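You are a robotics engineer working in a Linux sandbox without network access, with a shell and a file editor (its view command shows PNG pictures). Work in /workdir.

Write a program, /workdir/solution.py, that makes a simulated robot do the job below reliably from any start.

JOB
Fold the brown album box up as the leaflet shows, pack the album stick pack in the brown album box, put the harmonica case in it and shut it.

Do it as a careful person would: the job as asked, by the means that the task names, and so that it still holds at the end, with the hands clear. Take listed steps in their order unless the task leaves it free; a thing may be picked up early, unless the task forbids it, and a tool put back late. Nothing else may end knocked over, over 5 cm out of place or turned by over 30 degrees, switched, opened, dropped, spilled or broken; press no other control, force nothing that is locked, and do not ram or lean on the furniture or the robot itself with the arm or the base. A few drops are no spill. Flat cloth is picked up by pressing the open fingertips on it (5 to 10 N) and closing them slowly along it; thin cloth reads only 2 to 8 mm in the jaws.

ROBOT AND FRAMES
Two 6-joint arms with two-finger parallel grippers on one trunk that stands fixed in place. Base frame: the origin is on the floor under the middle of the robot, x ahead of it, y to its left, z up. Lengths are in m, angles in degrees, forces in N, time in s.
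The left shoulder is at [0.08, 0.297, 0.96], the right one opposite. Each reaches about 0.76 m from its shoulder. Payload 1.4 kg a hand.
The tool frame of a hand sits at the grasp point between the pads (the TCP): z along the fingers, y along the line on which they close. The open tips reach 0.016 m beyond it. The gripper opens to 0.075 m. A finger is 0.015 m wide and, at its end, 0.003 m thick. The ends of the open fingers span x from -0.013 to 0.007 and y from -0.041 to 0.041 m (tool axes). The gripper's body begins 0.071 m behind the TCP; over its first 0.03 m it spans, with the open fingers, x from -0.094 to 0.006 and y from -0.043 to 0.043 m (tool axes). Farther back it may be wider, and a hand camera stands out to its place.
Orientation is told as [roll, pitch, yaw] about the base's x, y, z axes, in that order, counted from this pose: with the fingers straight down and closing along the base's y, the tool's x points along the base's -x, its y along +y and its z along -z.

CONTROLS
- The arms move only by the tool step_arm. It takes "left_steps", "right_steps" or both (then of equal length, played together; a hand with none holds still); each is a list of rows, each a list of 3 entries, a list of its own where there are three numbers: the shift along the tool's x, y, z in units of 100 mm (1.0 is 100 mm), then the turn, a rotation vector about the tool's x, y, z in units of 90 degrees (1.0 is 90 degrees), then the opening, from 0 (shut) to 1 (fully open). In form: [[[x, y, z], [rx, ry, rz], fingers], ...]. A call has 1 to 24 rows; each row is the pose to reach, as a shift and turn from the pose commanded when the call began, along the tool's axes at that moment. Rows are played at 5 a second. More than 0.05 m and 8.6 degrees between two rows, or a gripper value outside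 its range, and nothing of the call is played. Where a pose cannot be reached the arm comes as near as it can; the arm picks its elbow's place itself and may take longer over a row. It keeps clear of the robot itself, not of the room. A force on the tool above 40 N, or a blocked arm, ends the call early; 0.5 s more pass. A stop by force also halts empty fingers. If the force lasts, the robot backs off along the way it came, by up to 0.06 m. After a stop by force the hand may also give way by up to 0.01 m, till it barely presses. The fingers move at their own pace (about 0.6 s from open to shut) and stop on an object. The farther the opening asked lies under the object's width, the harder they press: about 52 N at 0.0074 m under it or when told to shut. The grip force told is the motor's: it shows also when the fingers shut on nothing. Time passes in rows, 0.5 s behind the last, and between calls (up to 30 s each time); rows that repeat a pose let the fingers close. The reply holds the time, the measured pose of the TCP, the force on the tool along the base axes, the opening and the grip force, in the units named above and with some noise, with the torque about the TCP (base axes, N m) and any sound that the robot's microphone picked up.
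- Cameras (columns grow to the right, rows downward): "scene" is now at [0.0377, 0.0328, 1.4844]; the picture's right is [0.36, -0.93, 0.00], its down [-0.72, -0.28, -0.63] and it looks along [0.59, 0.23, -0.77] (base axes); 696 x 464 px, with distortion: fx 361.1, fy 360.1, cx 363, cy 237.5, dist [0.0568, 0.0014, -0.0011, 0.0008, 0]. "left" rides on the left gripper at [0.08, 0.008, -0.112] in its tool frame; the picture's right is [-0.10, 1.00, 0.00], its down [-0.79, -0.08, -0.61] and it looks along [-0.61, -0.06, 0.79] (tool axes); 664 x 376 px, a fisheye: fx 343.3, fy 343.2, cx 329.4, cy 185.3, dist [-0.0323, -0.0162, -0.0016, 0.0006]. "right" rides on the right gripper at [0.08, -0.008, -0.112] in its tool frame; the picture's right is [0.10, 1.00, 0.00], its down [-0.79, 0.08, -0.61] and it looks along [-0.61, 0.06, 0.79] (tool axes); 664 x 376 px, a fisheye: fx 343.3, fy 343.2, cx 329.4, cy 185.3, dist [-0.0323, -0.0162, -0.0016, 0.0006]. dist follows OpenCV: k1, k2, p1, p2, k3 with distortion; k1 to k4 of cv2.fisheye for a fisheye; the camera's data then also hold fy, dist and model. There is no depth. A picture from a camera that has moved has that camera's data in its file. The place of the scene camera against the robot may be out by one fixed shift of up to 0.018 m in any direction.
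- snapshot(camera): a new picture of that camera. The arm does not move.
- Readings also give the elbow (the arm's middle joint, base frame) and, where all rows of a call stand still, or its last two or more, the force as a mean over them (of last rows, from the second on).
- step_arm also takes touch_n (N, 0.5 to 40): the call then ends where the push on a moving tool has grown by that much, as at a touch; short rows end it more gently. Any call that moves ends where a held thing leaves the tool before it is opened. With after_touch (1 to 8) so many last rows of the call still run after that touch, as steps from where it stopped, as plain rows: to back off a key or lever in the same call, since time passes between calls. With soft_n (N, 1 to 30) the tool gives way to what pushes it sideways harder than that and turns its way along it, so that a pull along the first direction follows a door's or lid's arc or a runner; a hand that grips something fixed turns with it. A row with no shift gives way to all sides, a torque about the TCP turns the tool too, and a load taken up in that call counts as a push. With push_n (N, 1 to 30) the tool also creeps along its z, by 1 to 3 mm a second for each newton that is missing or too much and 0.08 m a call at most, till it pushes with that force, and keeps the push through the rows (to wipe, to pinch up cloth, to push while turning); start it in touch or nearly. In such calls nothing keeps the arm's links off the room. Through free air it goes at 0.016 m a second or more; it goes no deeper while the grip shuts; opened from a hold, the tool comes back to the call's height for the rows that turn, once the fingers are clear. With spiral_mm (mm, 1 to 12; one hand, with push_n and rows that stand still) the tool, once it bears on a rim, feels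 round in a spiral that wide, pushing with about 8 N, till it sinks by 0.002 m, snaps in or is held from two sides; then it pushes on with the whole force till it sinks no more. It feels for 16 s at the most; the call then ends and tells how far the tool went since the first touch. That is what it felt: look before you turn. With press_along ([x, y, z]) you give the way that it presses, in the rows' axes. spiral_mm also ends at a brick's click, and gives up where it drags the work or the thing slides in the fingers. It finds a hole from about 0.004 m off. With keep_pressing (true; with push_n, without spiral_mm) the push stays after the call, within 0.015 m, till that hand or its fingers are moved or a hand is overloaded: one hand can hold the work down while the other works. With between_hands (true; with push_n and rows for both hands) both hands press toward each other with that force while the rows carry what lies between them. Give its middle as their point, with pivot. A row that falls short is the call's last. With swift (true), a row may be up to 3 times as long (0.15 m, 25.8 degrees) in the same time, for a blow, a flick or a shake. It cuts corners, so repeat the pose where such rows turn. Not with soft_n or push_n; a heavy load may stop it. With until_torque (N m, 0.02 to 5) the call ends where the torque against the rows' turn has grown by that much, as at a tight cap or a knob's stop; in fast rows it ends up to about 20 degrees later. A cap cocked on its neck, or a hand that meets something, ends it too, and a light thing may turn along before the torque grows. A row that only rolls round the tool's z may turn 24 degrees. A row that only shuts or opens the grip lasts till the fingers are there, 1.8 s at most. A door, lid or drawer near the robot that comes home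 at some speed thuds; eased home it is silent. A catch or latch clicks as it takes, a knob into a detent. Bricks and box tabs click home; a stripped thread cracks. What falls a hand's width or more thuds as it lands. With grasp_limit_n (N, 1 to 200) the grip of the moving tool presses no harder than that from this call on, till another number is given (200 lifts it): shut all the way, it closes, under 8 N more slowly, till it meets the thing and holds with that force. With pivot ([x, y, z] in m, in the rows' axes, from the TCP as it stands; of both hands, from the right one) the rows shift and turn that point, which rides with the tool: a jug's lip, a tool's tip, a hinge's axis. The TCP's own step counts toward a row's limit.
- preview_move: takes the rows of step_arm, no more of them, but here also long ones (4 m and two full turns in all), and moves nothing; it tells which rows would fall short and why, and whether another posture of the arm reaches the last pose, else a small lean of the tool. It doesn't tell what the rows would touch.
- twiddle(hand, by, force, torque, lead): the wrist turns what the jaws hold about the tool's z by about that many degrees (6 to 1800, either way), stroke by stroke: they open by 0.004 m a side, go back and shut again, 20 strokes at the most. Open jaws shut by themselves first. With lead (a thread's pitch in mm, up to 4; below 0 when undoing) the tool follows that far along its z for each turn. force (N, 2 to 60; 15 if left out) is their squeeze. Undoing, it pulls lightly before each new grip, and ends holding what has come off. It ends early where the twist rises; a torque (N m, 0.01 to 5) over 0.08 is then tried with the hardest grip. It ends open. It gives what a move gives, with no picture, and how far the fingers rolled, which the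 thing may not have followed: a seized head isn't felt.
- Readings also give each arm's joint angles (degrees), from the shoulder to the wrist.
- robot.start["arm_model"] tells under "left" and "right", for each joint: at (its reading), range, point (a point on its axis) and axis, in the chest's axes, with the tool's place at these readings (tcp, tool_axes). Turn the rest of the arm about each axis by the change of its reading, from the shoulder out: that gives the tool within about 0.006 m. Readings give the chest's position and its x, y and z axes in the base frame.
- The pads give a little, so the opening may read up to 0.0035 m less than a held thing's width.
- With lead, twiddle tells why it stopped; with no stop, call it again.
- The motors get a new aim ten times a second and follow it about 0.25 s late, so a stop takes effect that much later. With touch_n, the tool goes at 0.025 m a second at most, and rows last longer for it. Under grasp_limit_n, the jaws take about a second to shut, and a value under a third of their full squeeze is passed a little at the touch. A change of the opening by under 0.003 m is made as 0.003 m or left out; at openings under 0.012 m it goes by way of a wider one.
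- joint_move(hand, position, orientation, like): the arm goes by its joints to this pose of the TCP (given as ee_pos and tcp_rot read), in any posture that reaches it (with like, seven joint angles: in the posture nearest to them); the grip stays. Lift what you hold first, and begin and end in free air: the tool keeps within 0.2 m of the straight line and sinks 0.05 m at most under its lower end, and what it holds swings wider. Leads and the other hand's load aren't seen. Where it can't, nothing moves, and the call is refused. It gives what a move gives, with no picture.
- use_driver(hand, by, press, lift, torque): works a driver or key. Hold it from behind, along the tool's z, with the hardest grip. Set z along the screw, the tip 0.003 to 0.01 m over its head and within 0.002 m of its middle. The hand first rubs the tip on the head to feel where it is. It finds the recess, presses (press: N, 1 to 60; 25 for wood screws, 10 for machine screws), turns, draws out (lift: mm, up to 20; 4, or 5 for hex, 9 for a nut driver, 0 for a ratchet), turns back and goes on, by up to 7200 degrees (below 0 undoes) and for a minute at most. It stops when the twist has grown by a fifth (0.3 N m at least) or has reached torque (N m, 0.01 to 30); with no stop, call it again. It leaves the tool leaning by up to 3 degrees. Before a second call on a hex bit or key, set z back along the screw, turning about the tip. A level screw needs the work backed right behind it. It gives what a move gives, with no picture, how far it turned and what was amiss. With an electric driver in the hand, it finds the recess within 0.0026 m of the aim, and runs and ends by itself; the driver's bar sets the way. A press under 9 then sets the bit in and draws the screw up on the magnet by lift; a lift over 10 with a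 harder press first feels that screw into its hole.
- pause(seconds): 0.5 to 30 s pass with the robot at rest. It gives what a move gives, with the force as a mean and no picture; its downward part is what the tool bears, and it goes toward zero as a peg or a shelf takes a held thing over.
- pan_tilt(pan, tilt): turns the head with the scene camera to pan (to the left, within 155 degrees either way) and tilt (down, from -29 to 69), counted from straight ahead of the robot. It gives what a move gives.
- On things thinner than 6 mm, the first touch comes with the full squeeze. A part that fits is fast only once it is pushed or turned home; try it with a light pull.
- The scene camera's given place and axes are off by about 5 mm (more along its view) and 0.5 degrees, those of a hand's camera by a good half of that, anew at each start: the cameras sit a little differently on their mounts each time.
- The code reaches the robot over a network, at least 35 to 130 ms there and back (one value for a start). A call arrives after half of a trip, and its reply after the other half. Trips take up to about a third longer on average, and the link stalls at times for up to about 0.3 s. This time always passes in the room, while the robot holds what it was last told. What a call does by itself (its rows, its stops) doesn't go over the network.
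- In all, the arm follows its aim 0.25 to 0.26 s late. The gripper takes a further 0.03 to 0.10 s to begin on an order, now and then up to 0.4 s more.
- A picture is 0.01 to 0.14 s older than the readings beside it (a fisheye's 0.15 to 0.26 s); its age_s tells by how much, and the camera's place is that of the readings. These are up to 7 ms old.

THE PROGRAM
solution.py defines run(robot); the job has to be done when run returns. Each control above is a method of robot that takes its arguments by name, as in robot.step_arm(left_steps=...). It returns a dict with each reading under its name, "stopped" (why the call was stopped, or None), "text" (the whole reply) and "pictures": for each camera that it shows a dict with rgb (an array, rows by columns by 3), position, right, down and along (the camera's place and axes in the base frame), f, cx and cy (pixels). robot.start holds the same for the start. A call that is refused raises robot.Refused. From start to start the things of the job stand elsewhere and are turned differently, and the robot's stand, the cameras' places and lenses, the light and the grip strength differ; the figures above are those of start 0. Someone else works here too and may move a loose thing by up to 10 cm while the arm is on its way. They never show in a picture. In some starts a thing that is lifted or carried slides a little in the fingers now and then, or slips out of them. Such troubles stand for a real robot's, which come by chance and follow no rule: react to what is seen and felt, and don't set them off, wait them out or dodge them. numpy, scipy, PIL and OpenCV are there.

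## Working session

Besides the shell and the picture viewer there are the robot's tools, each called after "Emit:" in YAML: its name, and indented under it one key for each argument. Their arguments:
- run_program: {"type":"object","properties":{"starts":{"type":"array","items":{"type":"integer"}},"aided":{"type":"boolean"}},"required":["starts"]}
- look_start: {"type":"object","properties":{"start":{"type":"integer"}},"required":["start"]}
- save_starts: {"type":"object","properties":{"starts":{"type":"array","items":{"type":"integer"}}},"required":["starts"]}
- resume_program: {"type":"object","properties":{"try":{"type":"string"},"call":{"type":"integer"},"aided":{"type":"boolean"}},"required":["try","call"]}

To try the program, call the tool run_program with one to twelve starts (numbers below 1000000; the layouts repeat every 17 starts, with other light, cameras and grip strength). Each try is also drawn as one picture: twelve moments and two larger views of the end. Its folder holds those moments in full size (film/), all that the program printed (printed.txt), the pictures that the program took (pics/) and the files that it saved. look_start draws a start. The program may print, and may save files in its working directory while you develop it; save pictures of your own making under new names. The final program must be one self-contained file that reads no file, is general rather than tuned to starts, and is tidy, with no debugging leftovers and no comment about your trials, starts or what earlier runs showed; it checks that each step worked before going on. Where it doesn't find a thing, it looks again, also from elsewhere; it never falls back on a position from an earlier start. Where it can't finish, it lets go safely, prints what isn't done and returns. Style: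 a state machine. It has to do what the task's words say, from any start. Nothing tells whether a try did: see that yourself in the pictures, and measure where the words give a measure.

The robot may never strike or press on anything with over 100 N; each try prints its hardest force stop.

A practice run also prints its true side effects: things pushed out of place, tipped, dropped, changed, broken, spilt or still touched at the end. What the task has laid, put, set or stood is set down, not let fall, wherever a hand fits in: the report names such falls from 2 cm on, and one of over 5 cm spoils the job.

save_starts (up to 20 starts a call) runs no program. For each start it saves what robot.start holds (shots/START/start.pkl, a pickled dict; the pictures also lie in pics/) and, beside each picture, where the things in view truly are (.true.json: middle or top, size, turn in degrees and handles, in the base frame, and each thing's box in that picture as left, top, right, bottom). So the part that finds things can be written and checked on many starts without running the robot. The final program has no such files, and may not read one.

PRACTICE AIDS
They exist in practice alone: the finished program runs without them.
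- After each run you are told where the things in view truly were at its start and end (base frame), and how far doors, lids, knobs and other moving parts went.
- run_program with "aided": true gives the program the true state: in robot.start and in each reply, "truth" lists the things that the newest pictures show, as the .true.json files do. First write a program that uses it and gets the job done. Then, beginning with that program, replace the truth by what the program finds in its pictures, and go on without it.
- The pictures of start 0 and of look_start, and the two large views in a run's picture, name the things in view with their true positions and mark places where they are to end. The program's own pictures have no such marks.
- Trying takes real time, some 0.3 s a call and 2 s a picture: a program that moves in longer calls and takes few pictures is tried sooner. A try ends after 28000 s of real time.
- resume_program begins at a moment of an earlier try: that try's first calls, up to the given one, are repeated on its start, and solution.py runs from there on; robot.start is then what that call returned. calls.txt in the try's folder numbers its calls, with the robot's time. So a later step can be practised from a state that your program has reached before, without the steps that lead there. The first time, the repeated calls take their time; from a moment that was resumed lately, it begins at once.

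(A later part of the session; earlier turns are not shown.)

```bash
cd /workdir/dev; cat src/60_plan.py
```

```text
# ---------------------------------------------------------------- where the box must lie and how the hands get there

def hand_balls(p, R, width):
    """Middles and radii of balls that fill the hand at one or many poses; the first two are its fingertips."""
    w = width / 2
    balls = np.array([(x, s * y, z, r) for x, y, z, r in (
        (0, w + 0.002, 0.009, 0.007), (-0.035, w + 0.004, -0.03, 0.012), (-0.07, 0.025, -0.09, 0.03),
        (-0.015, 0.025, -0.09, 0.028)) for s in (1, -1)] + [(0.08, 0, -0.12, 0.032), (-0.044, 0, -0.17, 0.05)])
    return p[..., None, :] + balls[:, :3] @ np.swapaxes(R, -1, -2), balls[:, 3]


def turned(points, angles):
    """The points, turned about the vertical by each of the angles."""
    c, s = (f(angles).reshape(-1, *[1] * (points.ndim - 1)) for f in (cos, sin))
    x, y, z = np.moveaxis(points, -1, 0)
    return np.stack([c * x - s * y, s * x + c * y, z + 0 * c], -1)


def placed(poses, boxes):
    """The places and axes of the tool at these poses, when they are turned and shifted by each of `boxes`."""
    p = turned(np.array([pose.tcp for pose in poses]), boxes[:, 2]) + boxes[:, None] * (0.001, 0.001, 0)
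    return p, np.swapaxes(turned(np.array([pose.R.T for pose in poses]), boxes[:, 2]), -1, -2)


class Site:
    """The table, the leaflet that stands on it and the robot's own platform."""

    AMPLE = 25      # mm or degrees of room, more than which is no better

    def __init__(self, table, leaflet):
        self.table, self.leaflet = table, leaflet

    def clearance(self, points):
        x, y, z = np.moveaxis(self.leaflet.local(points), -1, 0)
        leaflet = np.max([0.451 * z - 0.892 * x, 0.976 * (x - 0.193) + 0.217 * z, abs(y) - 0.21, z - 0.265], 0)
        return np.minimum(leaflet, np.maximum(points[..., 0] - PLATFORM[1][0], points[..., 2] - PLATFORM[1][2]))

    def inside_edge(self, points):
        return (TABLE_SIZE / 2 - abs(self.table.local(points)[..., :2])).min(-1)

    def footing(self, boxes):
        """How far the box's base is from the table's edge at each of these places."""
        base = turned(rectangle(2 * HALF_X, 2 * HALF_Y) / 1000, boxes[:, 2]) + boxes[:, None] * (0.001, 0.001, 0)
        return self.inside_edge(base).min(1)

    def room(self, hand, poses, boxes=((0, 0, 0),)):
        """The least room that an arm has at these poses, with the box at each of these places."""
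        boxes, least = np.array(boxes, float), self.AMPLE
        for pose in poses:
            sent = [pose, pose.but(at=pose.at + pose.push / 250)] if np.linalg.norm(pose.push) > 5 else [pose]
            p, R = placed(sent, boxes)
            middles, radii = hand_balls(p, R, pose.width)
            clear = self.clearance(middles[:, 0]) - radii
            clear[:, 4:] = np.minimum(clear[:, 4:], (middles[:, 0, 4:, 2] - TABLE - radii[4:]) * 2)
            if len(sent) > 1:
                clear = np.minimum(clear, np.maximum(*(middles[:, 1] - PLATFORM[1])[..., ::2].T).T - radii + 0.01)
            if pose.push[2] < 0:
                clear[:, :2] = np.minimum(clear[:, :2], self.inside_edge(middles[:, 0, :2]))
            least = np.minimum(least, np.minimum(joint_room(hand, p, R).min(1), clear.min(1) * 1000))
        return least


class Role:
    """A hand's part in a step, with all the ways in which it can be played."""

    def __init__(self, hands, kind, *choices):
        frames = CARD.frames((0, 0, 0), {"side L": 85, "side R": 85})
        self.strokes = {((hand, way),): kind(frames, *way) for hand, way in product(hands, product(*choices))}
        self.chart = None

    def ratings(self, site, boxes):
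        """For each cast of hands and ways, how well it goes with the box lying at each of these places."""
        rated = {}
        for cast, stroke in self.strokes.items():
            room = site.room(cast[0][0], stroke.outline, boxes)
            rated[cast] = room - stroke.cost * np.clip(room / 20, 0, 0.7)
        return rated

    def shun(self, arm, way):
        """Makes a way that did not work less likely to be chosen again."""
        stroke = self.strokes[(arm.hand, way), ]
        stroke.cost, self.chart = min(stroke.cost + 8, 19), None

    def best(self, site, boxes):
        """The rating and the cast that do best with the box at all of these places."""
        return max(((rating.min(), cast) for cast, rating in self.ratings(site, boxes).items()), key=lambda r: r[0])


class Duet(Role):
    """Two roles that are played together, by ways in which the hands keep clear of each other."""

    # The balls round each wrist that the robot keeps apart.
    WRIST = np.array([(-0.043, 0, -0.1), (-0.044, 0, -0.17), (0.08, 0, -0.12)]), np.array([0.055, 0.078, 0.032])

    def __init__(self, first, second):
        self.roles, self.chart = (first, second), None
        count = len(next(iter(first.strokes.values())).duet)        # the first may join in for the last poses only
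        self.poses = {cast: stroke.duet[-count:] for role in self.roles for cast, stroke in role.strokes.items()}
        gaps = [self.gaps(*([[balls(pose) for pose in self.poses[cast]] for cast in role.strokes] for role in self.roles))
                for balls in (self.hand, self.wrist)]
        self.room = dict(zip(product(first.strokes, second.strokes), np.minimum(*gaps).ravel()))

    @staticmethod
    def hand(pose):
        return np.c_[hand_balls(pose.tcp, pose.R, pose.width)]

    def wrist(self, pose):
        return np.c_[pose.tcp + pose.push / 400 + self.WRIST[0] @ pose.R.T, self.WRIST[1]]

    @staticmethod
    def gaps(first, second):
        a, b = np.array(first)[:, None, :, :, None], np.array(second)[None, :, :, None]
        return (np.linalg.norm((a - b)[..., :3], axis=-1) - (a + b)[..., 3]).min((2, 3, 4)) * 1000

    def ratings(self, site, boxes):
        boxes, rated = np.array(boxes, float), {}
        first, second = (role.ratings(site, boxes) for role in self.roles)
        for (a, b), room in self.room.items():
            if room > 5:
                rating = np.minimum(np.minimum(first[a], second[b]), room)
                fit = rating > 0
                if fit.any():
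                    rating[fit] = np.minimum(rating[fit], self.elbow_room(a, b, boxes[fit]))
                rated[a + b] = rating + (first[a] + second[b]).clip(0) * (rating > 0) / 40
        return rated

    def elbow_room(self, first, second, boxes):
        """How far the two arms keep from each other in these casts, with the box at each of these places."""
        a, b = (limb_points(cast[0][0], *placed(self.poses[cast], boxes)) for cast in (first, second))
        return np.linalg.norm(a[:, :, :, None] - b[:, :, None], axis=-1).min((1, 2, 3)) * 1000 - 110


class Relay(Role):
    """Two duets in a row, through which the second hand keeps to its way."""

    def __init__(self, first, then, throughout):
        self.duets, self.chart = (Duet(first, throughout), Duet(then, throughout)), None

    def ratings(self, site, boxes):
        first, then = (duet.ratings(site, boxes) for duet in self.duets)
        sequels = {}
        for (_, kept), rating in then.items():
            sequels[kept] = np.maximum(sequels.get(kept, rating), rating)
        return {cast: np.minimum(rating, sequels[cast[1]]) + (rating + sequels[cast[1]]).clip(0) / 80
                for cast, rating in first.items() if cast[1] in sequels}

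    def sequels(self, site, box, kept):
        """The ways for the first hand's second role, the best first."""
        rated = self.duets[1].ratings(site, [box])
        return [cast[0][1] for cast in sorted(rated, key=lambda cast: -rated[cast].min()) if cast[1] == kept]


class Planner:
    """Chooses places for the box from which as many steps as possible can be done."""

    def __init__(self, site, box):
        self.site = site
        boxes = np.array(list(product(np.arange(280, 620, 20.0), np.arange(-120, 320, 20.0),
                                      box[2] + np.arange(-54, 55, 6))))
        self.boxes = boxes[self.fit(boxes, CARD.frames((0, 0, 0), dict.fromkeys(CREASES[:3] + ["side L", "side R"], 90)),
                                    []) > 0]

    def fit(self, boxes, frames, items):
        """How far the card is, in mm, from the things on the table and from tipping off it."""
        chart, corners = Chart((0, 0), 0.45, 0.003), np.vstack(CARD.slabs(frames))
        apart = cv2.distanceTransform(1 - chart.fill(CARD.slabs(frames)).astype(np.uint8), cv2.DIST_L2, 5) * chart.cell
        foot = [(x, y, 0) for x in (0, 0.06, 0.12, 0.19) for y in np.linspace(-0.21, 0.21, 15)]
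        things = np.vstack([self.site.leaflet.world(foot)] + [item.corners()[::2] for item in items])
        shift = boxes[:, None] * (0.001, 0.001, 0)
        local = np.einsum("nki,nji->nkj", things - shift, turned(np.eye(3), boxes[:, 2]))
        clear = sample(apart, local[..., :2] / chart.cell + chart.count).min(1)
        nearest = (turned(corners, boxes[:, 2]) + shift)[..., 0].min(1) - 0.05
        return np.min([clear, self.site.footing(boxes), nearest], 0) * 1000

    def chart(self, role):
        if role.chart is None:
            role.chart = np.max(list(role.ratings(self.site, self.boxes).values()), 0)
        return role.chart

    def route(self, steps, box, angles, items):
        """A way to slide the box to the place that is best for these steps, and how well the first goes there."""
        frames, scale = CARD.frames((0, 0, 0), angles), (1, 1, 3.3)
        fit = self.fit(self.boxes, frames, items)
        least = min(self.fit(np.array([box]), frames, items)[0] - 2, 4)

        def line(a, b):
            return np.linspace(a, b, 2 + int(np.linalg.norm((b - a) * scale) / 20))

        def is_free(a, b):
            return self.fit(line(a, b), frames, items).min() >= least

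        free = fit > 6
        boxes, value = np.vstack([self.boxes[free], box]), 0
        apart = cdist(boxes * scale, boxes * scale).astype(np.float32)
        for step in steps[::-1]:
            rating = self.chart(step)[free]
            worth = np.interp(rating, (0, 8, 18), (-150, -8, 0)) + value
            value = np.maximum(worth, (worth - 15 - apart[:-1, :-1] / 15).max(1, initial=-1e6))
        links = np.where(apart < 36, apart + 0.01, 0)
        links[-1] = links[:, -1] = 0
        for i in np.argsort(apart[-1, :-1])[:30]:
            links[-1, i] = (apart[-1, i] + 0.01) * is_free(box, boxes[i])
        lengths, before = dijkstra(csr_matrix(links), indices=len(boxes) - 1, return_predecessors=True)
        worth = worth + np.minimum(fit[free], 24) / 4 - lengths[:-1] / 15
        if not np.isfinite(worth).any():
            return [box], -1
        chain = [np.argmax(worth)]
        while before[chain[-1]] >= 0:
            chain.append(before[chain[-1]])
        promised, way = rating[chain[0]], [box]
        while len(chain) > 1:
            k = next((k for k, i in enumerate(chain[:-1]) if is_free(way[-1], boxes[i])), len(chain) - 2)
            way, chain = way + list(line(way[-1], boxes[chain[k]])[1:]), chain[:k + 1]
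        return way, promised
```

```bash
cd /workdir/dev; cat src/70_job.py
```

```text
# ---------------------------------------------------------------- the job

EARS = ("front ear L", "front ear R", "back ear L", "back ear R")
LOCKED = {"front": 89.4, "top": 85, "inner": 94, "side L": 89.3, "side R": 89.3, "front ear L": 89.6, "front ear R": 89.6}


class Job(Bench):
    """The states of the job. Each does one piece of work, looks at what came of it and names the next state."""

    # What is left to do in each state, and how often it may be entered.
    STATES = {
        "survey": ("find the blank and the items", 1),
        "calibrate": ("measure the hands against the blank", 1),
        "sides": ("fold the sides up", 40),
        "ears": ("turn the ears in", 20),
        "front": ("roll the front wall over the ears and lock it", 8),
        "seam": ("make sure that the front wall is locked", 12),
        "pack": ("pack the items", 16),
        "fetch": ("draw an item nearer", 8),
        "wings": ("fold the lid's wings and flap", 40),
        "lid": ("bring the lid over", 5),
        "tuck": ("tuck the flap in and press the lid shut", 10),
        "check": ("make sure that the lid stays shut", 6),
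    }

    AFTER_SETBACK = {"front": "seam", "lid": "check", "tuck": "check"}

    def __init__(self, robot):
        super().__init__(robot)
        self.goals = {}         # how far each crease is to be overbent next time
        self.ironed = dict.fromkeys(CREASES, 0)
        self.pressings = 0      # how often the front wall was pressed to lock it
        self.cast = None        # the arms that shut the lid, and their ways
        self.steps = {}
        flips, leans = (1, -1), (0, 10, -10, 20, -20)
        for crease in ("side L", "side R"):
            self.steps[crease] = Role(ROOT, Folder, [crease], (0, 25, -25), flips, leans)
        for crease in EARS:
            self.steps[crease] = Role(ROOT, EarTurner, [crease], flips, (0, 15, 30))
        self.steps["front"] = Relay(Role(["left"], Pitcher, *Pitcher.WAYS), Role(["left"], Presser, *Presser.WAYS),
                                    Role(["right"], Roller, *Roller.WAYS))
        for crease, along in (("wing R", -15), ("wing L", 15), ("flap", 0)):
            self.steps[crease] = Role(ROOT, Folder, [crease], [along], flips, leans)
        self.steps["lid"] = Duet(Role(["left"], Closer, *Closer.WAYS), Role(["right"], Tucker, *Tucker.WAYS))

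    def ahead(self, step):
        """This step and the next few that are still to be done."""
        later = list(self.steps)[list(self.steps).index(step) + 1:]
        return [self.steps[name] for name in [step] + [n for n in later if n not in CREASES or self.angle(n) < 75][:6]]

    # -- finding things

    def survey(self, attempt):
        self.park_both()
        belief, chart = self.belief, Chart(WORKSPACE, 0.75, 0.005)
        blank = Chart((0, 0), 0.37, 0.005).fill(CARD.slabs(CARD.frames((0, 0, 0), {})), 0.02)
        for view in self.head_views():
            footing, _ = chart.search(chart.warp(belief.camera(view)[0], view.card), blank, 180)
            belief.reset(belief.part["box"], [*footing.place[:2] * 1000, footing.turn], (30, 30, 5))
            x, cov, share = belief.fit_card(view, belief.x, (5, 3, 3))
            if share > 0.55:
                belief.x, belief.cov, self.overview = x, cov, view
                if self.map_table():
                    return "calibrate"
        raise Trouble("the blank, the items and the leaflet are not all to be seen")

    def map_table(self):
        """Reads the table, the leaflet and the items from the head's picture."""
        camera, items = self.belief.camera(self.overview)[0], packing_list()
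        table, leaflet = find_table_and_leaflet(self.overview, camera, self.belief.frames())
        if table is None or not all(item.find(self.overview, camera, table) for item in items):
            return False
        self.site, self.loose = Site(table, leaflet), items
        return True

    def calibrate(self, attempt):
        for hand in ("right", "left"):
            arm, seen = self.call_on(hand), 0
            for place, lean, roll, bank in (((-10, 30, 150), 10, 0, 0), ((-30, -20, 110), 20, 70, 10),
                                            ((-20, 60, 120), 0, -70, -10), ((-10, -40, 90), 30, -20, 0)):
                at = on_card(self.belief.frames(), *place)
                away = (at - ROOT[hand]) * (1, 1, 0)
                at += unit(away) * (np.clip(np.linalg.norm(away), 0.3, 0.47) - np.linalg.norm(away))
                pose = Pose(at, rot(unit(away) * bank) @ facing(bearing(away), lean, roll), FULL_OPEN)
                if self.site.room(hand, [pose])[0] > 5:
                    self.travel(arm, pose)
                    view = self.rig.view(hand)
                    if not seen:
                        self.belief.fit_fingers(view)
                    seen += locate(self.belief, view, span=0.06, turn=8)
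            if not seen:
                raise Trouble(f"the {hand} hand's camera does not find the blank")
        self.belief.reset(self.belief.part["jitter"], 0, Belief.JITTER)
        self.map_table()
        self.planner, self.overview = Planner(self.site, self.belief.box), None
        return "sides"

    def sight(self, item, arm, pose):
        """Measures an item with a hand's camera; tells whether it lay where it was thought to."""
        before = item.footing
        self.travel(arm, pose)
        if self.spot_items([item], self.rig.view(arm.hand)):
            turn = wrap(item.footing.turn - before.turn, 180)
            item.footing = Footing(item.footing.place, before.turn + turn)
            return np.linalg.norm(item.footing.place - before.place) < 0.02 and abs(turn) < 12
        self.park_both()
        if not any(self.spot_items([item], view) for view in self.head_views()):
            raise Trouble(f"the {item.name} is not to be seen")
        return False

    # -- folding

    def fold(self, crease, overbend):
        """Gives a short panel the one stroke that suits how far up it stands."""
        (arm, way), = self.make_room(self.ahead(crease))
        stroke, angle = self.get_ready(arm, Folder, way), self.angle(crease)
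        under = [stroke.toe((stroke.length + 8, up), stroke.scooping_tilt(angle), 50) for up in (0, 50)]
        if angle >= 42:
            goal = stroke.iron(arm, angle, self.goals.get(crease, overbend))
            self.touched(**{crease: (angle - 8, 75, 110)})
        elif stroke.edge_height(angle) > 12 and self.site.room(arm.hand, under)[0] > 2:
            stroke.scoop(arm, angle)
            self.touched(**{crease: (0, 54, 75)})
        else:
            stroke.lift(arm, angle)
            self.touched(**{crease: (0, angle + 12, 55)})
        self.get_ready(arm, Folder, way)
        if angle >= 42:
            self.goals[crease] = min(goal + np.clip(1.6 * (88 - self.angle(crease)), 4, 12), 172)
        if angle < 65 and self.angle(crease) < angle + 2:
            self.steps[crease].shun(arm, way)
        self.ironed[crease] += angle >= 65

    def stands(self, crease, least):
        """Whether a panel is far enough up; a little less will do for each time that it has been gone over."""
        return self.angle(crease) >= least - 3 * self.ironed[crease] and crease not in self.unsure

    def sides(self, attempt):
        low = [side for side in ("side L", "side R") if not self.stands(side, 84)]
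        if not low:
            return "ears"
        self.fold(max(low, key=lambda side: (self.angle(side) > 8, self.steps[side].best(self.site, [self.belief.box])[0])),
                  145)
        return "sides"

    def ears(self, attempt):
        for crease in EARS:
            least, overbend = (79, 148) if crease.startswith("front") else (83, 158)
            if (self.angle(crease) < least or crease in self.unsure) and self.goals.get(crease, 0) < 180:
                if crease.startswith("back") and not self.locked and self.route_for(self.ahead(crease))[1] < 6:
                    continue        # there is room for this ear only once the front is folded
                (arm, way), = self.make_room(self.ahead(crease))
                self.look(arm, EarTurner(self.belief.frames(), *way).vantage(self.angle(crease)))
                if self.angle(crease) >= least:
                    return "ears"
                goal = min(self.goals.get(crease, overbend), 166)
                EarTurner(self.belief.frames(), *way).swing(arm, self.angle(crease), goal)
                self.touched(**{crease: (0, 85, 110)})
                self.look(arm, EarTurner(self.belief.frames(), *way).vantage(85))
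                self.goals[crease] = self.goals.get(crease, overbend) + 9 * (self.angle(crease) > 65)
                return "ears"
        return "pack" if self.locked else "front"

    def front(self, attempt):
        (holder, grip), (arm, way) = self.make_room(self.ahead("front"))
        self.park(holder)
        roller = self.get_ready(arm, Roller, way)
        self.travel(arm, roller.pose((170, 170), 0, -30, 0))
        hold, roller = self.get_ready(holder, Pitcher, grip), Roller(self.belief.frames(), *way)
        if self.angle("front") < 30 and min(self.angle(ear) for ear in EARS[:2]) < 70:
            return "ears"
        hold.hinge = np.clip(max(78.3 + 56.7 * cos(self.angle(ear)) for ear in EARS[2:]), HALF_Y, 131)  # ears prop it up
        hold.take(holder)
        planned = roller.origin
        if not roller.roll(arm, holder, hold, self.angle("front"), self.angle("top") + self.angle("inner")):
            raise Setback
        hold.origin = holder.here().at - (hold.pose(0).at - hold.origin)
        hold.leave(holder)
        self.belief.reset(self.belief.part["box"], self.belief.box + (roller.origin - planned) * (1000, 1000, 0), (5, 5, 3))
        self.belief.x = self.belief.bent(self.belief.x, LOCKED)
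        for sequel in self.steps["front"].sequels(self.site, self.belief.box, ("right", way))[:4]:
            presser = Presser(self.belief.frames(), *sequel)
            if self.travel(holder, presser.pose(45)) and holder.glide(presser.pose(8)):
                break
            self.park(holder)
        else:
            raise Setback
        roller.lock(arm, holder, presser)
        self.pressings += 1
        self.park(holder)
        self.travel(arm, roller.vantage())
        return "seam"

    def seam(self, attempt):
        clicked = self.rig.clicks >= 2
        self.touched(back=(0, 5, 20))
        if not (clicked and self.glance(self.arms["right"], 0.04, 6)):
            self.park_both()
            guesses = [((45, 60, 85), (25, 50, 80)), ((30, 50, 80), (0, 10, 25)), ((0, 3, 30), (0, 1, 10))] \
                + [((80, 89, 92), (83, 90, 96))] * bool(self.pressings or clicked)
            self.tell_apart(None, [dict(front=front, top=roll, inner=roll, back=(0, 6, 20))
                                   for front, roll in guesses[::-1 if clicked else 1]])
            if self.angle("front") < 84 or not clicked and self.angle("top") + self.angle("inner") < 160:
                self.rig.clicks = 0
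                self.touched(**{ear: (20, self.angle(ear), 105) for ear in EARS[:2]})
                return "front"
            if not clicked and self.pressings < 3:
                return "front"
        self.locked = list(LOCKED)
        self.belief.reset([self.belief.slot(crease) for crease in LOCKED], list(LOCKED.values()), 0.05)
        return "ears"

    # -- packing

    def grasps(self, item, hand, lean):
        """The room that a hand with this lean has at an item, and the footing from which it has the most."""
        packer, rated = Packer(self.belief.frames(), item, 0, lean), []
        for turn in (0, 180):
            footing = Footing(item.footing.place, item.footing.turn + turn)
            low = packer.pose(footing, 0, 16)
            rated.append((min(self.site.room(hand, [low, packer.pose(footing, 60, 16), packer.vantage(footing)])[0],
                              self.leeway(low.tcp, low.R, low.width, item) + 4), footing))
        return max(rated, key=lambda r: r[0])

    def carrying_room(self, hand, way):
        """The room that a hand has all the way from an item to its berth, less what that way costs."""
        packer = Packer(self.belief.frames(), *way)
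        room, footing = self.grasps(packer.item, hand, packer.lean)
        poses = packer.outline + packer.way(hand, footing, self.obstacles(packer.item))
        room = min(room + 6, self.site.room(hand, poses)[0])
        return room - packer.cost * np.clip(room / 20, 0, 0.7)

    def is_in_box(self, item):
        corners = (item.corners() - on_card(self.belief.frames(), 0, 0, 0)) @ self.belief.frames()[0][0]
        return (abs(corners).max(0)[:2] < (0.09, 0.072)).all()

    def pack(self, attempt):
        if not self.loose:
            return "wings"
        item = self.loose[0]
        role = Role(ROOT, Packer, [item], *Packer.WAYS)
        role.strokes = {cast: packer for cast, packer in role.strokes.items()
                        if self.grasps(item, cast[0][0], packer.lean)[0] > 6}
        if not role.strokes or self.planner.chart(role).max() < 6:
            return "fetch"
        self.make_room([role] + self.ahead("wing R"))
        room, hand, way = max(((self.carrying_room(hand, way), hand, way) for (hand, way), in role.strokes),
                              key=lambda r: r[0])
        if room < 1:
            return "fetch"
        arm = self.call_on(hand)
        packer = self.get_ready(arm, Packer, way)
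        item.footing = self.grasps(item, hand, packer.lean)[1]
        if not self.sight(item, arm, packer.vantage(item.footing)):
            return "pack"
        self.watcher = None
        set_down = packer.take(arm) and packer.carry(arm, self.obstacles(item))
        if set_down:
            item.footing = packer.berth
        packer.release(arm)
        self.sight(item, arm, packer.vantage(item.footing))
        if set_down and self.is_in_box(item):
            self.loose.remove(item)
        self.touched()
        return "pack"

    def fetch(self, attempt):
        item, rated = self.loose[0], []
        if self.is_in_box(item):
            self.loose.remove(item)
            return "pack"
        for hand, (lean, roll) in product(ROOT, Puller.WAYS):
            puller, start = Puller(hand, item, lean, roll), item.footing.place
            low = puller.pose(start, press=4)
            room = min(self.site.room(hand, [low, puller.pose(start, 35)])[0], self.leeway(low.tcp, low.R, 0, item))
            if room > 2:
                goal, worth = self.clear_spot(puller)
                rated.append((worth + 6 * min(room, 10) - lean / 4, puller, goal))
        if not rated:
            raise Trouble(f"the {item.name} is out of reach")
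        _, puller, goal = max(rated, key=lambda r: r[0])
        arm, start = self.call_on(puller.hand), item.footing.place
        outlook = ROOT[arm.hand] + unit((start - ROOT[arm.hand]) * (1, 1, 0)) * min(
            np.linalg.norm((start - ROOT[arm.hand])[:2]) - 0.04, 0.56)
        pose = Pose((*outlook[:2], TABLE + 0.11), facing(bearing(start - ROOT[arm.hand]), 25), FULL_OPEN)
        if self.sight(item, arm, pose):
            self.travel(arm, puller.pose(item.footing.place, 35))
            puller.draw(arm, goal)
            item.footing = Footing(goal, item.footing.turn)
            self.sight(item, arm, Pose(goal + EZ * 0.11, facing(bearing(goal - ROOT[arm.hand]), 10), FULL_OPEN))
        return "pack"

    def clear_spot(self, puller):
        """The best place to which an item can be drawn, and its worth."""
        item, root, things = puller.item, ROOT[puller.hand], self.obstacles(puller.item)[:, :2]
        start, rim = item.footing.place, item.top()[::2] - item.footing.place
        goals = start + [(*polar(r, a), 0) for r in np.arange(0.04, 0.3, 0.025) for a in range(0, 360, 15)]
        reach, apart = np.linalg.norm((goals - root)[:, :2], axis=1), cKDTree(things)
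        clear = apart.query((np.linspace(start, goals, 9)[:, :, None] + rim)[..., :2])[0].min(-1)
        clear = np.minimum(clear, self.site.clearance(np.linspace(start, goals, 9)) - 0.06)
        worth = 1000 * (np.minimum(clear[-1], 0.045) * 3 + np.minimum(self.site.inside_edge(goals), 0.1) * 2
                        - np.maximum(abs(reach - 0.41) - 0.05, 0) - np.linalg.norm(goals - start, axis=1) / 10)
        worth -= 1000 * ((clear.min(0) < np.minimum(clear[0] - 0.003, 0.015)) | (self.site.inside_edge(goals) < 0.05))
        for i in np.argsort(-worth)[:70]:
            way = [puller.pose(place) for place in np.linspace(start, goals[i], 8)[1:]]
            if self.site.room(puller.hand, [puller.pose(goals[i], up) for up in (0, 50)])[0] > 4 \
                    and min(self.leeway(pose.tcp, pose.R, 0, item) for pose in way) > 8:
                return goals[i], worth[i]
        return start, -1000

    # -- shutting

    def wings(self, attempt):
        for crease, least in (("wing R", 42), ("wing L", 42), ("flap", 38), ("wing L", 88), ("wing R", 88)):
            if not self.stands(crease, least):
                self.fold(crease, 164)
                return "wings"
        return "lid"

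    def lid_angles(self):
        return [self.angle(crease) for crease in ("back", "lid", "flap")]

    def watch_lid(self, total, flap):
        """Measures the lid, which should stand at about these angles, from where the tucking hand is."""
        arm, way = self.cast[1]
        self.belief.reset(self.belief.slot("back"), 89, 1.5)
        self.touched(lid=(total - 103, total - 89, total - 75), flap=flap)
        if not self.glance(arm):
            arm.glide(Tucker(self.belief.frames(), *way).aside(0.03))
            self.glance(arm)
        return Tucker(self.belief.frames(), *way)

    def lid(self, attempt):
        (closer, reach), (arm, way) = self.cast = self.make_room(self.ahead("lid"))
        self.park(closer)
        tucker, start = self.get_ready(arm, Tucker, way), self.lid_angles()[:2]
        lid = self.get_ready(closer, Closer, reach) if sum(start) < 35 else Closer(self.belief.frames(), *reach)
        self.travel(closer, lid.entry(*start))
        tucker.hold_down(arm)
        taken = arm.here().at
        misses = 0
        for went in lid.sweep(closer, *start):
            misses += not went
            if misses > 2 or (abs(arm.here().at - taken) > (0.025, 0.025, 0.012)).any():
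                raise Setback
        lid.origin = lid.origin + (arm.here().at - taken) * (1, 1, 0)
        if not lid.settle(closer):
            lid.leave(closer)
            raise Setback
        arm.glide(tucker.hold(press=2), tucker.pose((15, 66), 0, -40, 0), tucker.pose((45, 85), 0, -45, 0), tucker.aside())
        return "tuck"

    def tuck(self, attempt):
        (closer, reach), (arm, _) = self.cast
        for _ in range(2):
            tucker = self.watch_lid(Closer.AJAR, (30, min(self.angle("flap"), 60), 75))
            lid, (back, fold, flap) = Closer(self.belief.frames(), *reach), self.lid_angles()
            if self.unsure:
                break
            lid.bear(closer, back + fold)
            for _ in range(2):
                self.rig.follow({closer: lid.astride(lid.AJAR)}, 0.012)
                closer.lead = closer.lead * EZ
            if abs(back + fold - lid.AJAR) < 5:
                break
        if not self.unsure:
            tucker.bend(arm, closer, back, lid.AJAR, flap)
            tucker = self.watch_lid(156, (85, 95, 105))
            tucker.lower(arm, closer)
            tucker.press(arm)
            if not self.is_shut(arm, ((88, 60, 55),)):
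                return "tuck"
        lid.leave(closer)
        self.let_go()
        return "check"

    def is_shut(self, arm, other_ways):
        """Whether the lid is down, rather than standing in one of these other ways."""
        self.tell_apart(arm, [dict(back=(back - 12, back, min(back + 12, 91)), lid=(lid - 15, lid, lid + 15),
                                   flap=(15, flap, 95)) for back, lid, flap in ((89, 85, 87), *other_ways)])
        return sum(self.lid_angles()[:2]) > 172

    def check(self, attempt):
        self.rig.call("pause", seconds=10)
        sprung = ((89, 55, 55), (62, 52, 55), (40, 60, 55), (50, 20, 55), (25, 15, 55), (5, 15, 55))
        return "done" if self.is_shut(None, sprung) else "lid"

    def work(self, state="survey"):
        entered = dict.fromkeys(self.STATES, 0)
        try:
            while state != "done":
                if entered[state] == self.STATES[state][1]:
                    raise Trouble("it did not come right in several tries")
                entered[state] += 1
                try:
                    state = getattr(self, state)(entered[state] - 1)
                except Setback:
                    self.let_go()
                    state = self.AFTER_SETBACK.get(state, state)
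            print("The box is folded, packed and shut.")
        except (Trouble, self.rig.robot.Refused) as trouble:
            left = [task for task, _ in list(self.STATES.values())[list(self.STATES).index(state):]]
            print(f"Stopped, as {trouble}. Not done: {'; '.join(left)}.")
            self.let_go()


def run(robot):
    Job(robot).work()
```

```bash
cd /workdir/dev; cat src/50_strokes.py
```

```text
# ---------------------------------------------------------------- strokes that fold the card

WIDE = FULL_OPEN * 1000
LENGTH = {"side": 49.2, "wing": 42.2, "flap": 43.3, "front": 48.9, "back": 48.9}


def on_card(frames, x, y, z):
    """The place of a point that is given in mm from the middle of the box's base."""
    return frames[1][0] + frames[0][0] @ (x, y, z) / 1000


class Straddle:
    """A hand set across a crease; places are (out, up) in mm from the middle of the crease."""

    def __init__(self, frames, crease, along, flip, lean):
        self.crease, self.along, self.flip = crease, along, flip
        self.length, self.cost = LENGTH[crease.split()[0]], abs(lean) / 3
        _, point, out, _ = PANELS[crease]
        self.out = frames[0][0] @ (*out, 0)
        self.axis = np.cross(self.out, EZ)
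        self.origin = on_card(frames, *point, THICK / 2) + self.axis * along / 1000
        self.upright = rot(self.out * lean) @ np.array([-flip * self.axis, flip * self.out, -EZ]).T
        self.corner = -0.0055 * np.sign(self.upright[2, 0].round(2))

    def pose(self, place, aside, tilt, gap, press=0, inward=0, twist=0, squeeze=0):
        """The point of the fingers' end that lies `aside` mm outward of their middle is at `place`."""
        return Pose(self.origin + (self.out * place[0] + EZ * place[1]) / 1000, rot(self.axis * tilt) @ self.upright,
                    gap / 1000, (self.corner, self.flip * aside / 1000, TIP_Z), -EZ * press - self.out * inward,
                    -self.axis * twist, max(gap - squeeze, 0) / 1000)

    def measure(self, arm, aside=0):
        """The place where such a point of the fingers' end is now."""
        at = arm.here(self.pose((0, 0), aside, 0, 0).point).at - self.origin
        return np.array([at @ self.out, at[2]]) * 1000


class Folder(Straddle):
    """Folds a short panel: the inner finger holds the card down and the outer one works the free edge."""

    PRESS = 17

    def __init__(self, frames, crease, along, flip, lean=0):
        super().__init__(frames, crease, along, flip, lean)
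        self.low, self.top = (-4.5, 28) if crease.startswith("side") else (-20, 32)      # the range of the tilt
        R, offset = (part[NAMES.index(PANELS[crease][0])] for part in frames)
        self.afloat = offset + R @ frames[0][0].T @ (self.origin - frames[1][0])     # the crease, when not pressed
        self.slope = np.arcsin((R @ frames[0][0].T @ self.out)[2]) / RAD
        self.cost = min(0.8 * abs(lean) + crease.startswith("side") * abs(along) / 8, 19)

    @property
    def outline(self):
        return [self.vantage(), self.toe((self.length, 55), self.low, 60),
                self.toe((self.length + 8, 0), self.low, 60, press=3), self.heel(24, -2.3, WIDE, press=self.PRESS),
                self.heel(24, self.top - 6, 70, press=self.PRESS), self.heel(38, self.top, 35, press=self.PRESS)]

    def vantage(self):
        return self.pose((-20, 72 + (self.afloat[2] - self.origin[2]) * 1000), 0, 0, WIDE)

    def edge(self, angle):
        """The lower corner of the panel's free edge."""
        return polar(self.length, angle) + polar(THICK / 2, angle - 90)

    def edge_height(self, angle):
        return (self.afloat[2] - TABLE) * 1000 + self.edge(angle + self.slope)[1]

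    def heel(self, depth, tilt, gap, up=0, **loads):
        """The inner finger stands `depth` mm inside the crease."""
        return self.pose((-depth - 3, 1.5 + up), -gap / 2 - 3, tilt, gap, **loads)

    def toe(self, place, tilt, gap, **loads):
        """The outer fingertip is at `place`."""
        return self.pose(place, gap / 2, tilt, gap, **loads)

    def lift(self, arm, angle):
        """Pinches the edge of a panel that lies low against the inner finger, and rocks the hand back on that."""
        reach = self.edge(angle)[0]
        arm.glide(self.toe((reach + 7, 45), -4.5, WIDE), self.toe((reach + 7, 5), -4.5, WIDE))
        arm.glide(self.toe((reach + 7, -1.5), -4.5, WIDE, press=2.5),
                  self.toe((reach - 2, -1.5), -4.5, WIDE, press=2, inward=1), speed=0.02)
        now = self.measure(arm, WIDE / 2)[0]
        self.origin = self.origin + self.out * min(0, now - reach) / 1000
        depth = WIDE - max(now, reach)
        x, z = self.edge(np.arange(angle, 80.0)) + [[depth + 3], [-1.5]]
        overlap = max(0.0, z[0] + 3)
        spans = np.sqrt(x * x + z * z - overlap ** 2)
        tilts = (np.arctan2(z, x) - np.arctan2(overlap, spans)) / RAD

        def pose(tilt, twist=0.0):
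            late = np.clip((tilt - 10) / 18, 0, 1)
            return self.heel(depth, tilt, np.interp(tilt, tilts, spans), press=25 - 7 * late, inward=5 - 4 * late,
                             twist=twist, squeeze=np.interp(tilt, (-2.3, 8, 26), (11, 13, 14)))

        arm.glide(self.heel(depth, -3.5, WIDE, press=3, twist=0.12),
                  self.heel(depth, -2.6, WIDE, press=25, inward=5, twist=0.22))
        arm.glide(pose(-2.6, 0.22), dwell=2, grasp_limit_n=21 if angle < 5 else 16)
        arm.glide(pose(1.5), spin=5)
        arm.glide(pose(6), pose(10), spin=15)
        arm.glide(*[pose(tilt) for tilt in np.linspace(10, self.top, 5)[1:]], spin=25)
        arm.glide(self.heel(depth, self.top, WIDE, press=6), grasp_limit_n=200)
        arm.glide(self.heel(depth, 0, WIDE, press=1), self.heel(depth, 0, WIDE, 50))

    def scooping_tilt(self, angle):
        return float(np.clip(angle + self.slope - 30 + min((self.afloat[2] - self.origin[2]) * 1000, 8), -22, 0))

    def scoop(self, arm, angle, top=20):
        """Gets the outer finger under the raised edge, closes on the panel and turns it up."""
        height, room, first = (self.afloat[2] - self.origin[2]) * 1000, self.edge_height(angle), self.scooping_tilt(angle)
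        self.origin, angle = self.afloat, angle + self.slope
        bite = min((self.length + 4) * sin(angle - first), (room - 1) / cos(first))
        press = 3 if bite * cos(first) > room - 3 else 0

        def pose(a, tilt, spare=0, up=0, **loads):
            sunk = np.clip(self.edge(a)[1] - self.edge(angle)[1], 0, height) - np.interp(a, (65, 100), (0, height + 5))
            gap = (bite * cos(a - tilt) + THICK) / sin(a - tilt)
            return self.toe(self.edge(a) + (spare, -sunk) + polar(up - bite, tilt + 90), tilt, gap + spare, **loads)

        arm.glide(pose(angle, first, 8, 50), pose(angle, first, 8, 8))
        arm.glide(pose(angle, first, 8, press=press), speed=0.03)
        arm.glide(pose(angle, first, press=press), speed=0.02, grasp_limit_n=200)
        for part in np.split(np.linspace(angle, 90 + top, 25)[1:], 4):
            arm.glide(*[pose(a, max(first, a - 90), squeeze=6, press=press * 0.7) for a in part], speed=0.03)
        rest = self.edge(0.5 * (90 + top))[0]
        back = [self.pose(polar(self.length - bite, 90 + t) + (0, 5), 0, t, 3, squeeze=3) for t in (top / 2, 0, -11)]
        arm.glide(*back, self.toe((rest + 8, 30), -11, 45), self.toe((rest + 12, 64), 0, 55), speed=0.04)

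    def iron(self, arm, angle, goal):
        """Folds a half raised panel far over and keeps it there, so that it springs back to upright."""
        depth = min(WIDE - self.edge(angle)[0] - 7, self.length + 6)
        arm.glide(self.heel(depth, -2.3, WIDE, 45), self.heel(depth, -2.3, WIDE, 8))
        arm.glide(self.heel(depth, -2.3, WIDE, press=3), speed=0.02)
        depth = -self.measure(arm, -WIDE / 2 - 3)[0] - 3
        foot = np.array([-depth - 3, 1.5])
        if depth * cos(self.top) < self.length:
            goal = min(goal, 88 + self.top + np.arcsin(depth * cos(self.top) / self.length) / RAD)
        arm.glide(self.heel(depth, -2.3, WIDE, press=self.PRESS),
                  self.heel(depth, -2.3, depth + self.edge(angle)[0] + 3, press=self.PRESS),
                  grasp_limit_n=8 if angle < 70 else 9.5)
        way = []
        for a in np.append(np.arange(angle, goal - 2, 4), goal):
            tilt = np.clip(max((a - angle) * 0.4, (a - 65) * 0.65) - 1, 0, self.top)
            x, z = self.edge(a) - foot
            span = x * cos(tilt) + z * sin(tilt)
            if a > 90 + tilt:
                tilt = min(tilt, bearing(self.edge(a) * (1 - 9 / self.length) - foot))
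                span = ((depth + 3) * sin(a) + 1.5 * cos(a) + 1.5) / sin(a - tilt)
            way.append(self.heel(depth, tilt, span - 3, press=self.PRESS, squeeze=1))
        for k in range(0, len(way), 8):
            arm.glide(*way[k:k + 8])
        arm.rig.call("pause", seconds=6)
        arm.glide(*[self.heel(depth, tilt, gap, press=10) for gap in np.linspace(span - 3, WIDE, 5)[1:]],
                  self.heel(depth, 0, WIDE, press=2), self.heel(depth, 0, WIDE, 66), grasp_limit_n=200)
        return goal


class EarTurner:
    """Takes an ear from above and swings it about its upright crease."""

    def __init__(self, frames, crease, flip, first):
        parent, point, out, _ = PANELS[crease]
        R, offset = (part[NAMES.index(parent)] for part in frames)
        self.out = R @ (*out, 0)
        self.axis = np.cross(self.out, R[:, 2])
        self.up = self.axis * np.sign(self.axis[2])
        self.origin = offset + R @ (np.sign(point[0]) * 127, point[1], THICK / 2) / 1000
        self.flip, self.first, self.cost = flip, first, first / 4

    @property
    def outline(self):
        return [self.vantage(0), self.pose(85, 30, 45), self.pose(0, 45, 0, self.first)] + [
            self.pose(a, 3) for a in np.linspace(self.first, 156, 5)]

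    def vantage(self, angle):
        return self.pose(angle, WIDE, 55, max(angle, self.first))

    def pose(self, angle, gap, up=0, turn=None, squeeze=0, press=0):
        out = rot(self.axis * angle) @ self.out
        x = rot(self.axis * (angle if turn is None else turn)) @ self.out * self.flip
        return Pose(self.origin + (out * (40 + 5 * self.flip) + self.up * up) / 1000,
                    np.array([x, np.cross(-self.up, x), -self.up]).T, gap / 1000, push=-EZ * press,
                    twist=np.cross(self.out * 0.15, EZ * press), aim=max(gap - squeeze, 0) / 1000)

    def swing(self, arm, angle, goal):
        """Swings the ear, and bears on the box's far end meanwhile, lest the box turn along."""
        first = max(angle, self.first)
        arm.glide(self.pose(angle, 40, 35, first), self.pose(angle, 40, 0, first), dwell=1)
        arm.glide(self.pose((angle + first) / 2, 20, 0, first), self.pose(first, 3, squeeze=3),
                  dwell=2, speed=0.03, grasp_limit_n=200)
        arm.glide(*[self.pose(a, 3, squeeze=3, press=3) for a in np.linspace(first, goal, int((goal - first) / 7.5) + 2)])
        arm.rig.call("pause", seconds=6)
        rest = goal * 0.57
        arm.glide(*[self.pose(a, 3, squeeze=3, press=3) for a in np.linspace(goal, rest, 10)[1:]])
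        arm.glide(self.pose(rest, 30), self.pose(rest, 30), self.pose(rest, 30, 45))


class WallHolder:
    """Holds a side wall from above, to slide the box or to pitch it about its back crease."""

    WAYS = ((28, -20), (1, -1), range(-20, 30, 5))

    def __init__(self, frames, side, y, flip, lean):
        R, offset = (part[NAMES.index(side)] for part in frames)
        self.R, self.origin = frames[0][0], frames[1][0]
        self.point = (offset + R @ (np.sign(PANELS[side][1][0]) * 0.125, y / 1000, 0.0015) - self.origin) @ self.R * 1000
        self.axes = rot(-EX * lean) @ np.array([-flip * EY, -flip * EX, -EZ]).T
        self.cost, self.hinge = abs(lean) / 5, HALF_Y

    @property
    def outline(self):
        return [self.pose(0, WIDE, 55), self.pose(0)]

    def pose(self, pitch, gap=3, up=0, press=0):
        hinge, turn = np.array([0, self.hinge, THICK / 2]), rot(-EX * pitch)
        at = hinge + turn @ (self.point + EZ * up - hinge)
        return Pose(self.origin + self.R @ at / 1000, self.R @ turn @ self.axes, gap / 1000, push=-EZ * press,
                    aim=0 if gap <= 3 else None)

    def sliding(self, heading):
        return self.pose(0)

    def take(self, arm):
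        arm.glide(self.pose(0, 32, 40), self.pose(0, 32), dwell=1)
        arm.glide(self.pose(0), dwell=4, grasp_limit_n=200)

    def leave(self, arm):
        arm.glide(self.pose(0, 28), dwell=2)
        arm.glide(self.pose(0, 28, 55))


class Dragger:
    """Presses the open fingertips on the base, to slide a box that has no wall within reach."""

    WAYS = (range(0, 360, 30), (0, 15, 30))

    def __init__(self, frames, heading, lean):
        self.at, self.R, self.cost = on_card(frames, 0, 0, THICK), frames[0][0] @ facing(heading, lean), lean / 5

    @property
    def outline(self):
        return [self.pose(85), self.pose(0, -EZ * 6)]

    def pose(self, up, push=(0, 0, 0)):
        return Pose(self.at + EZ * up / 1000, self.R, FULL_OPEN, push=push)

    def sliding(self, heading):
        return self.pose(0, 2 * heading - EZ * 6)

    def take(self, arm):
        arm.glide(self.pose(60), self.pose(10))
        arm.glide(self.pose(0, -EZ * 6), speed=0.02)

    def leave(self, arm):
        arm.glide(self.pose(0), self.pose(70))
```

```bash
cd /workdir; cat dev/lifts.py; for s in 57 58 60 67 74 75 77 78 84 94; do echo "$s base $(grep -c '^== sides' runs/095_start$s/log.txt) var $(grep -c '^== sides' runs/098_start$s/log.txt)"; done; sed -n 27,75p runs/098_start78/log.txt | cut -c1-170
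```

```text
import re,sys,glob,collections
SH={'side L':'sL','side R':'sR','wing L':'wL','wing R':'wR','flap':'flap'}
rows=[]
for d in sorted(sum([glob.glob('/workdir/runs/%s_*'%r) for r in sys.argv[1:]],[])):
    cur={}; way=None; buf=[]
    for l in open(d+'/log.txt'):
        if l.startswith('ROOM'):
            way=eval(l[5:l.index(']')+1])[0]; buf=[]
        m=re.match(r'(\d+) (\w+) ',l)
        if m and m.group(2)=='LOOK':
            if buf and way and way[1] in SH:
                k=SH[way[1]]; t=re.search(k+r'=-?\d+/(-?\d+)',l)
                rows.append((d[-9:].replace('start',''),way,buf,int(t.group(1)) if t else cur.get(k))); buf=[]
            continue
        if m:
            before=dict(cur)
            for k,v in re.findall(r' (sL|sR|wL|wR|flap)=(-?\d+)',l): cur[k]=int(v)
            if m.group(2)=='lift' and way and way[1] in SH:
                q=re.search(r'B\((-?\d+),(-?\d+)\) A\((-?\d+),(-?\d+)\) th(-?\d+) w(\d+)(?: g(\d+))?',l)
                if q: buf.append((*[int(x or 0) for x in q.groups()],cur.get(SH[way[1]],0),'STOP row' in l))
import pickle; pickle.dump(rows,open('/tmp/lifts.pkl','wb'))
for r in rows:
    b=r[2]
    if len(b)<9 or not r[1][1].startswith('side'): continue
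    print(r[0][-3:],r[1][0],r[1][1][-1],'%3d %2d %3d'%r[1][2:],'a0=%2d'%b[0][7],' | '.join('%d,%d w%d g%-2d %2d%s'%(x[0],x[2],x[5],x[6],x[7],'!'*x[8]) for x in b[3:7]),'->',r[3])
57 base 26 var 31
58 base 18 var 17
60 base 13 var 16
67 base 26 var 22
74 base 18 var 24
75 base 14 var 15
77 base 14 var 16
78 base 16 var 16
84 base 14 var 19
94 base 13 var 15
== sides 0 call 22 t=46 
ROOM [('l', 'side R', 0, 1, -20)] '14') [396.8 148.7   1.6]
23 travel L w75
24 LOOK l ok 0.97 dbox[ 0.2  3.  -0.3]
VARIANT 4
25 lift L B(-19,9) A(55,3) th-5 w75 F0,0
26 lift L B(-22,3) A(52,-1) th-3 w75 F2,0
27 lift L B(-26,-2) A(49,-6) th-3 w75 F22,-0
28 lift L B(-21,-3) A(46,-5) th-2 w67 g16 F22,-0
29 lift L B(-16,-2) A(47,-0) th2 w63 g13 F23,-0 sR=6
30 lift L B(-8,-0) A(44,10) th11 w53 F15,0 sR=0
31 lift L B(-7,1) A(38,17) th20 w48 F10,-0
32 lift L B(-10,1) A(25,20) th28 w40 F6,0 box(394,148,2)
33 lift L B(-13,2) A(51,40) th30 w75 F2,-1 box(391,148,2)
34 lift L B(-23,50) A(52,50) th0 w75 F-0,-0 box(388,148,1)
35 travel L w75
36 LOOK l ok 0.97 dbox[ 1.2  2.3 -0. ] sR=1/0
== sides 1 call 36 t=72 
ROOM [('l', 'side R', 0, 1, -10)] '16') [389.4 150.8   1.3]
VARIANT 1
37 lift L B(-21,9) A(54,3) th-5 w75 F0,0
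38 lift L B(-25,4) A(50,-2) th-4 w75 F1,-0
39 lift L B(-27,-3) A(47,-6) th-2 w75 F24,0
40 lift L B(-23,-2) A(45,-5) th-3 w68 g7 F22,-1
41 lift L B(-23,-2) A(45,-1) th1 w68 g15 F19,-0 sR=6
42 lift L B(-18,-0) A(41,10) th10 w61 F14,0 sR=0
43 lift L B(-18,1) A(36,19) th19 w57 F10,-0
44 lift L B(-18,1) A(28,26) th28 w52 F8,0
45 lift L B(-20,2) A(45,39) th29 w75 F0,0 box(385,148,1)
46 lift L B(-26,51) A(49,51) th-0 w75 F-2,0
47 travel L w75
48 LOOK l ok 0.81 dbox[0.8 1.8 0. ] sR=0/0
== sides 2 call 48 t=93 
ROOM [('l', 'side R', -25, 1, 0)] '16') [384.4 150.3   1. ]
49 travel L w75
50 LOOK l ok 0.81 dbox[0.1 1.3 0. ]
VARIANT 2
51 lift L B(-21,10) A(54,4) th-5 w75 F1,-0
52 lift L B(-24,3) A(51,-2) th-4 w75 F1,-1
53 lift L B(-25,-3) A(50,-6) th-2 w75 F23,-0
54 lift L B(-20,-2) A(49,-4) th-2 w68 g14 F22,-0
55 lift L B(-20,-3) A(48,-1) th2 w68 g19 F24,0 sR=6
56 lift L B(-17,-2) A(42,9) th10 w60 F18,1 sR=1 box(382,148,1)
57 lift L B(-15,0) A(34,17) th18 w52 F15,-1
58 lift L B(-14,1) A(24,21) th28 w44 F12,0
59 lift L B(-16,2) A(48,39) th30 w74 F3,-0 box(380,148,1)
60 lift L B(-24,51) A(50,51) th0 w75 F-1,1 box(377,148,1)
61 travel L w75
62 LOOK l ok 0.71 dbox[-0.2 -1.  -0.5] sR=0/1
```

```bash
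cd /workdir; sed -n 27,110p runs/095_start78/log.txt | cut -c1-170
```

```text
== sides 0 call 22 t=47 
ROOM [('l', 'side R', 0, 1, -10)] '14') [395.2 149.7   1.6]
23 travel L w75
24 LOOK l ok 0.96 dbox[-0.1  2.  -0.2]
25 lift L B(-20,9) A(55,3) th-5 w75
26 lift L B(-24,3) A(51,-2) th-4 w75
27 lift L B(-27,-3) A(48,-6) th-2 w75
28 lift L B(-22,-3) A(46,-6) th-2 w68 g14
29 lift L B(-21,-3) A(46,-1) th1 w68 g13 sR=5
30 lift L B(-18,-1) A(45,10) th10 w63 g6 sR=17
31 lift L B(-14,1) A(36,29) th29 w57 sR=5 box(394,147,1)
32 lift L B(-16,2) A(48,39) th30 w74 box(391,148,1)
33 lift L B(-23,51) A(51,51) th-0 w75 box(388,148,1)
34 travel L w75
35 LOOK l ok 0.96 dbox[ 0.5  2.3 -0. ] sR=6/5
== sides 1 call 35 t=69 
ROOM [('l', 'side R', 0, 1, -10)] '16') [388.9 150.7   1. ]
36 lift L B(-21,9) A(53,2) th-5 w75
37 lift L B(-25,4) A(50,-2) th-4 w75
38 lift L B(-27,-3) A(47,-6) th-2 w74
39 lift L B(-23,-3) A(46,-6) th-2 w69 g12 box(390,148,1)
40 lift L B(-22,-3) A(47,-1) th2 w68 g14 sR=11
41 lift L B(-18,-1) A(45,10) th10 w64 g9 sR=23
42 lift L B(-14,1) A(34,28) th29 w55 sR=12 box(384,149,1)
43 lift L B(-18,2) A(47,38) th29 w74 box(381,149,1)
44 lift L B(-25,52) A(50,52) th-0 w74 box(379,150,0)
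45 travel L w74
46 LOOK l ok 0.77 dbox[ 1.   3.4 -0.2] sR=13/12
== sides 2 call 46 t=88 
ROOM [('l', 'side R', 0, 1, -10)] '18') [379.8 153.4   0.2]
47 lift L B(-20,11) A(54,4) th-5 w74
48 lift L B(-24,3) A(50,-2) th-4 w75
49 lift L B(-27,-3) A(48,-6) th-2 w74
50 lift L B(-23,-2) A(47,-5) th-2 w70 g11 box(381,150,0)
51 lift L B(-24,-3) A(45,-1) th1 w69 g15 sR=18
52 lift L B(-17,-1) A(43,11) th11 w61 g8 sR=30 box(379,150,0)
53 lift L B(-16,1) A(29,25) th28 w51 sR=33 box(368,151,0)
54 lift L B(-19,2) A(46,38) th29 w74 sR=17 box(365,152,-1)
55 lift L B(-23,51) A(51,51) th-0 w74 box(363,153,-1)
56 travel L w74
57 LOOK l ok 0.82 dbox[-0.2  4.3  0. ] sR=16/17
== sides 3 call 57 t=109 
ROOM [('l', 'side R', 0, 1, 0)] '22') [362.6 157.3  -0.7]
58 lift L B(-21,9) A(53,3) th-5 w74
59 lift L B(-25,3) A(50,-2) th-4 w75
60 lift L B(-26,-3) A(48,-5) th-2 w74
61 lift L B(-23,-2) A(47,-5) th-2 w70 g12
62 lift L B(-24,-3) A(45,-1) th1 w70 g16 sR=23
63 lift L B(-25,-2) A(41,10) th10 w67 g10 sR=36
64 lift L B(-19,1) A(29,27) th28 w55 sR=57 box(358,153,-1)
65 lift L B(-22,2) A(43,37) th29 w74 sR=27 box(351,155,-2)
66 lift L B(-24,52) A(50,52) th0 w75 box(349,156,-2)
67 travel L w75
68 LOOK l ok 0.78 dbox[-0.4  0.5 -0.1] sR=27/27
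== sides 4 call 68 t=136 
ROOM [('l', 'side R', 0, 1, 0)] '25') [348.9 156.1  -2.1]
69 scoop L B(-1,9) A(50,6) th-3 w51
70 scoop L B(-3,1) A(48,-2) th-4 w51
71 scoop L B(1,1) A(44,-1) th-3 w43
72 scoop L B(10,17) A(26,15) th-4 w16 g7 sR=55
73 scoop L B(-0,21) A(3,21) th-6 w3 g27 sR=84 STOP left-tool
74 scoop L B(4,20) A(8,20) th-4 w4 g4 R (-118,-688,286) w75 sR=81 box(351,155,-2)
75 scoop L B(-5,25) A(-3,25) th-2 w2 g54 sR=86 box(344,157,-2)
76 scoop L B(-16,22) A(-14,22) th19 w2 g54 sR=107 box(340,157,-2)
77 scoop L B(-14,61) A(41,62) th0 w56 sR=53 box(343,155,-3)
78 travel L w75
79 LOOK l ok 0.80 dbox[ 0.2  0.3 -0.2] sR=54/53
== sides 5 call 79 t=160 
ROOM [('l', 'side R', 0, 1, 0)] '25') [343.4 155.5  -3.1]
80 iron L B(-37,7) A(38,5) th-2 w75
81 iron L B(-37,-0) A(38,-3) th-2 w75
82 iron L B(-35,-1) A(34,-3) th-2 w70 box(345,155,-3)
83 iron L B(-33,-0) A(18,10) th11 w53 sR=80
84 iron L B(-32,1) A(-0,19) th29 w37 sR=111
85 iron L B(-29,1) A(-11,11) th29 w21 g2 sR=120 box(339,155,-3)
87 iron L B(-36,66) A(39,66) th0 w75 sR=70 box(336,156,-3)
88 travel L w75
89 LOOK l ok 0.81 dbox[ 0.7  0.8 -0.1] sR=70/70
== sides 6 call 89 t=187 
ROOM [('l', 'side R', 0, 1, 0)] '25') [337.  156.4  -3.4]
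90 iron L B(-50,9) A(25,6) th-2 w75
91 iron L B(-50,0) A(25,-2) th-2 w75
92 iron L B(-49,-1) A(23,-3) th-2 w72
93 iron L B(-47,0) A(8,21) th21 w58 sR=95 box(338,155,-3)
```

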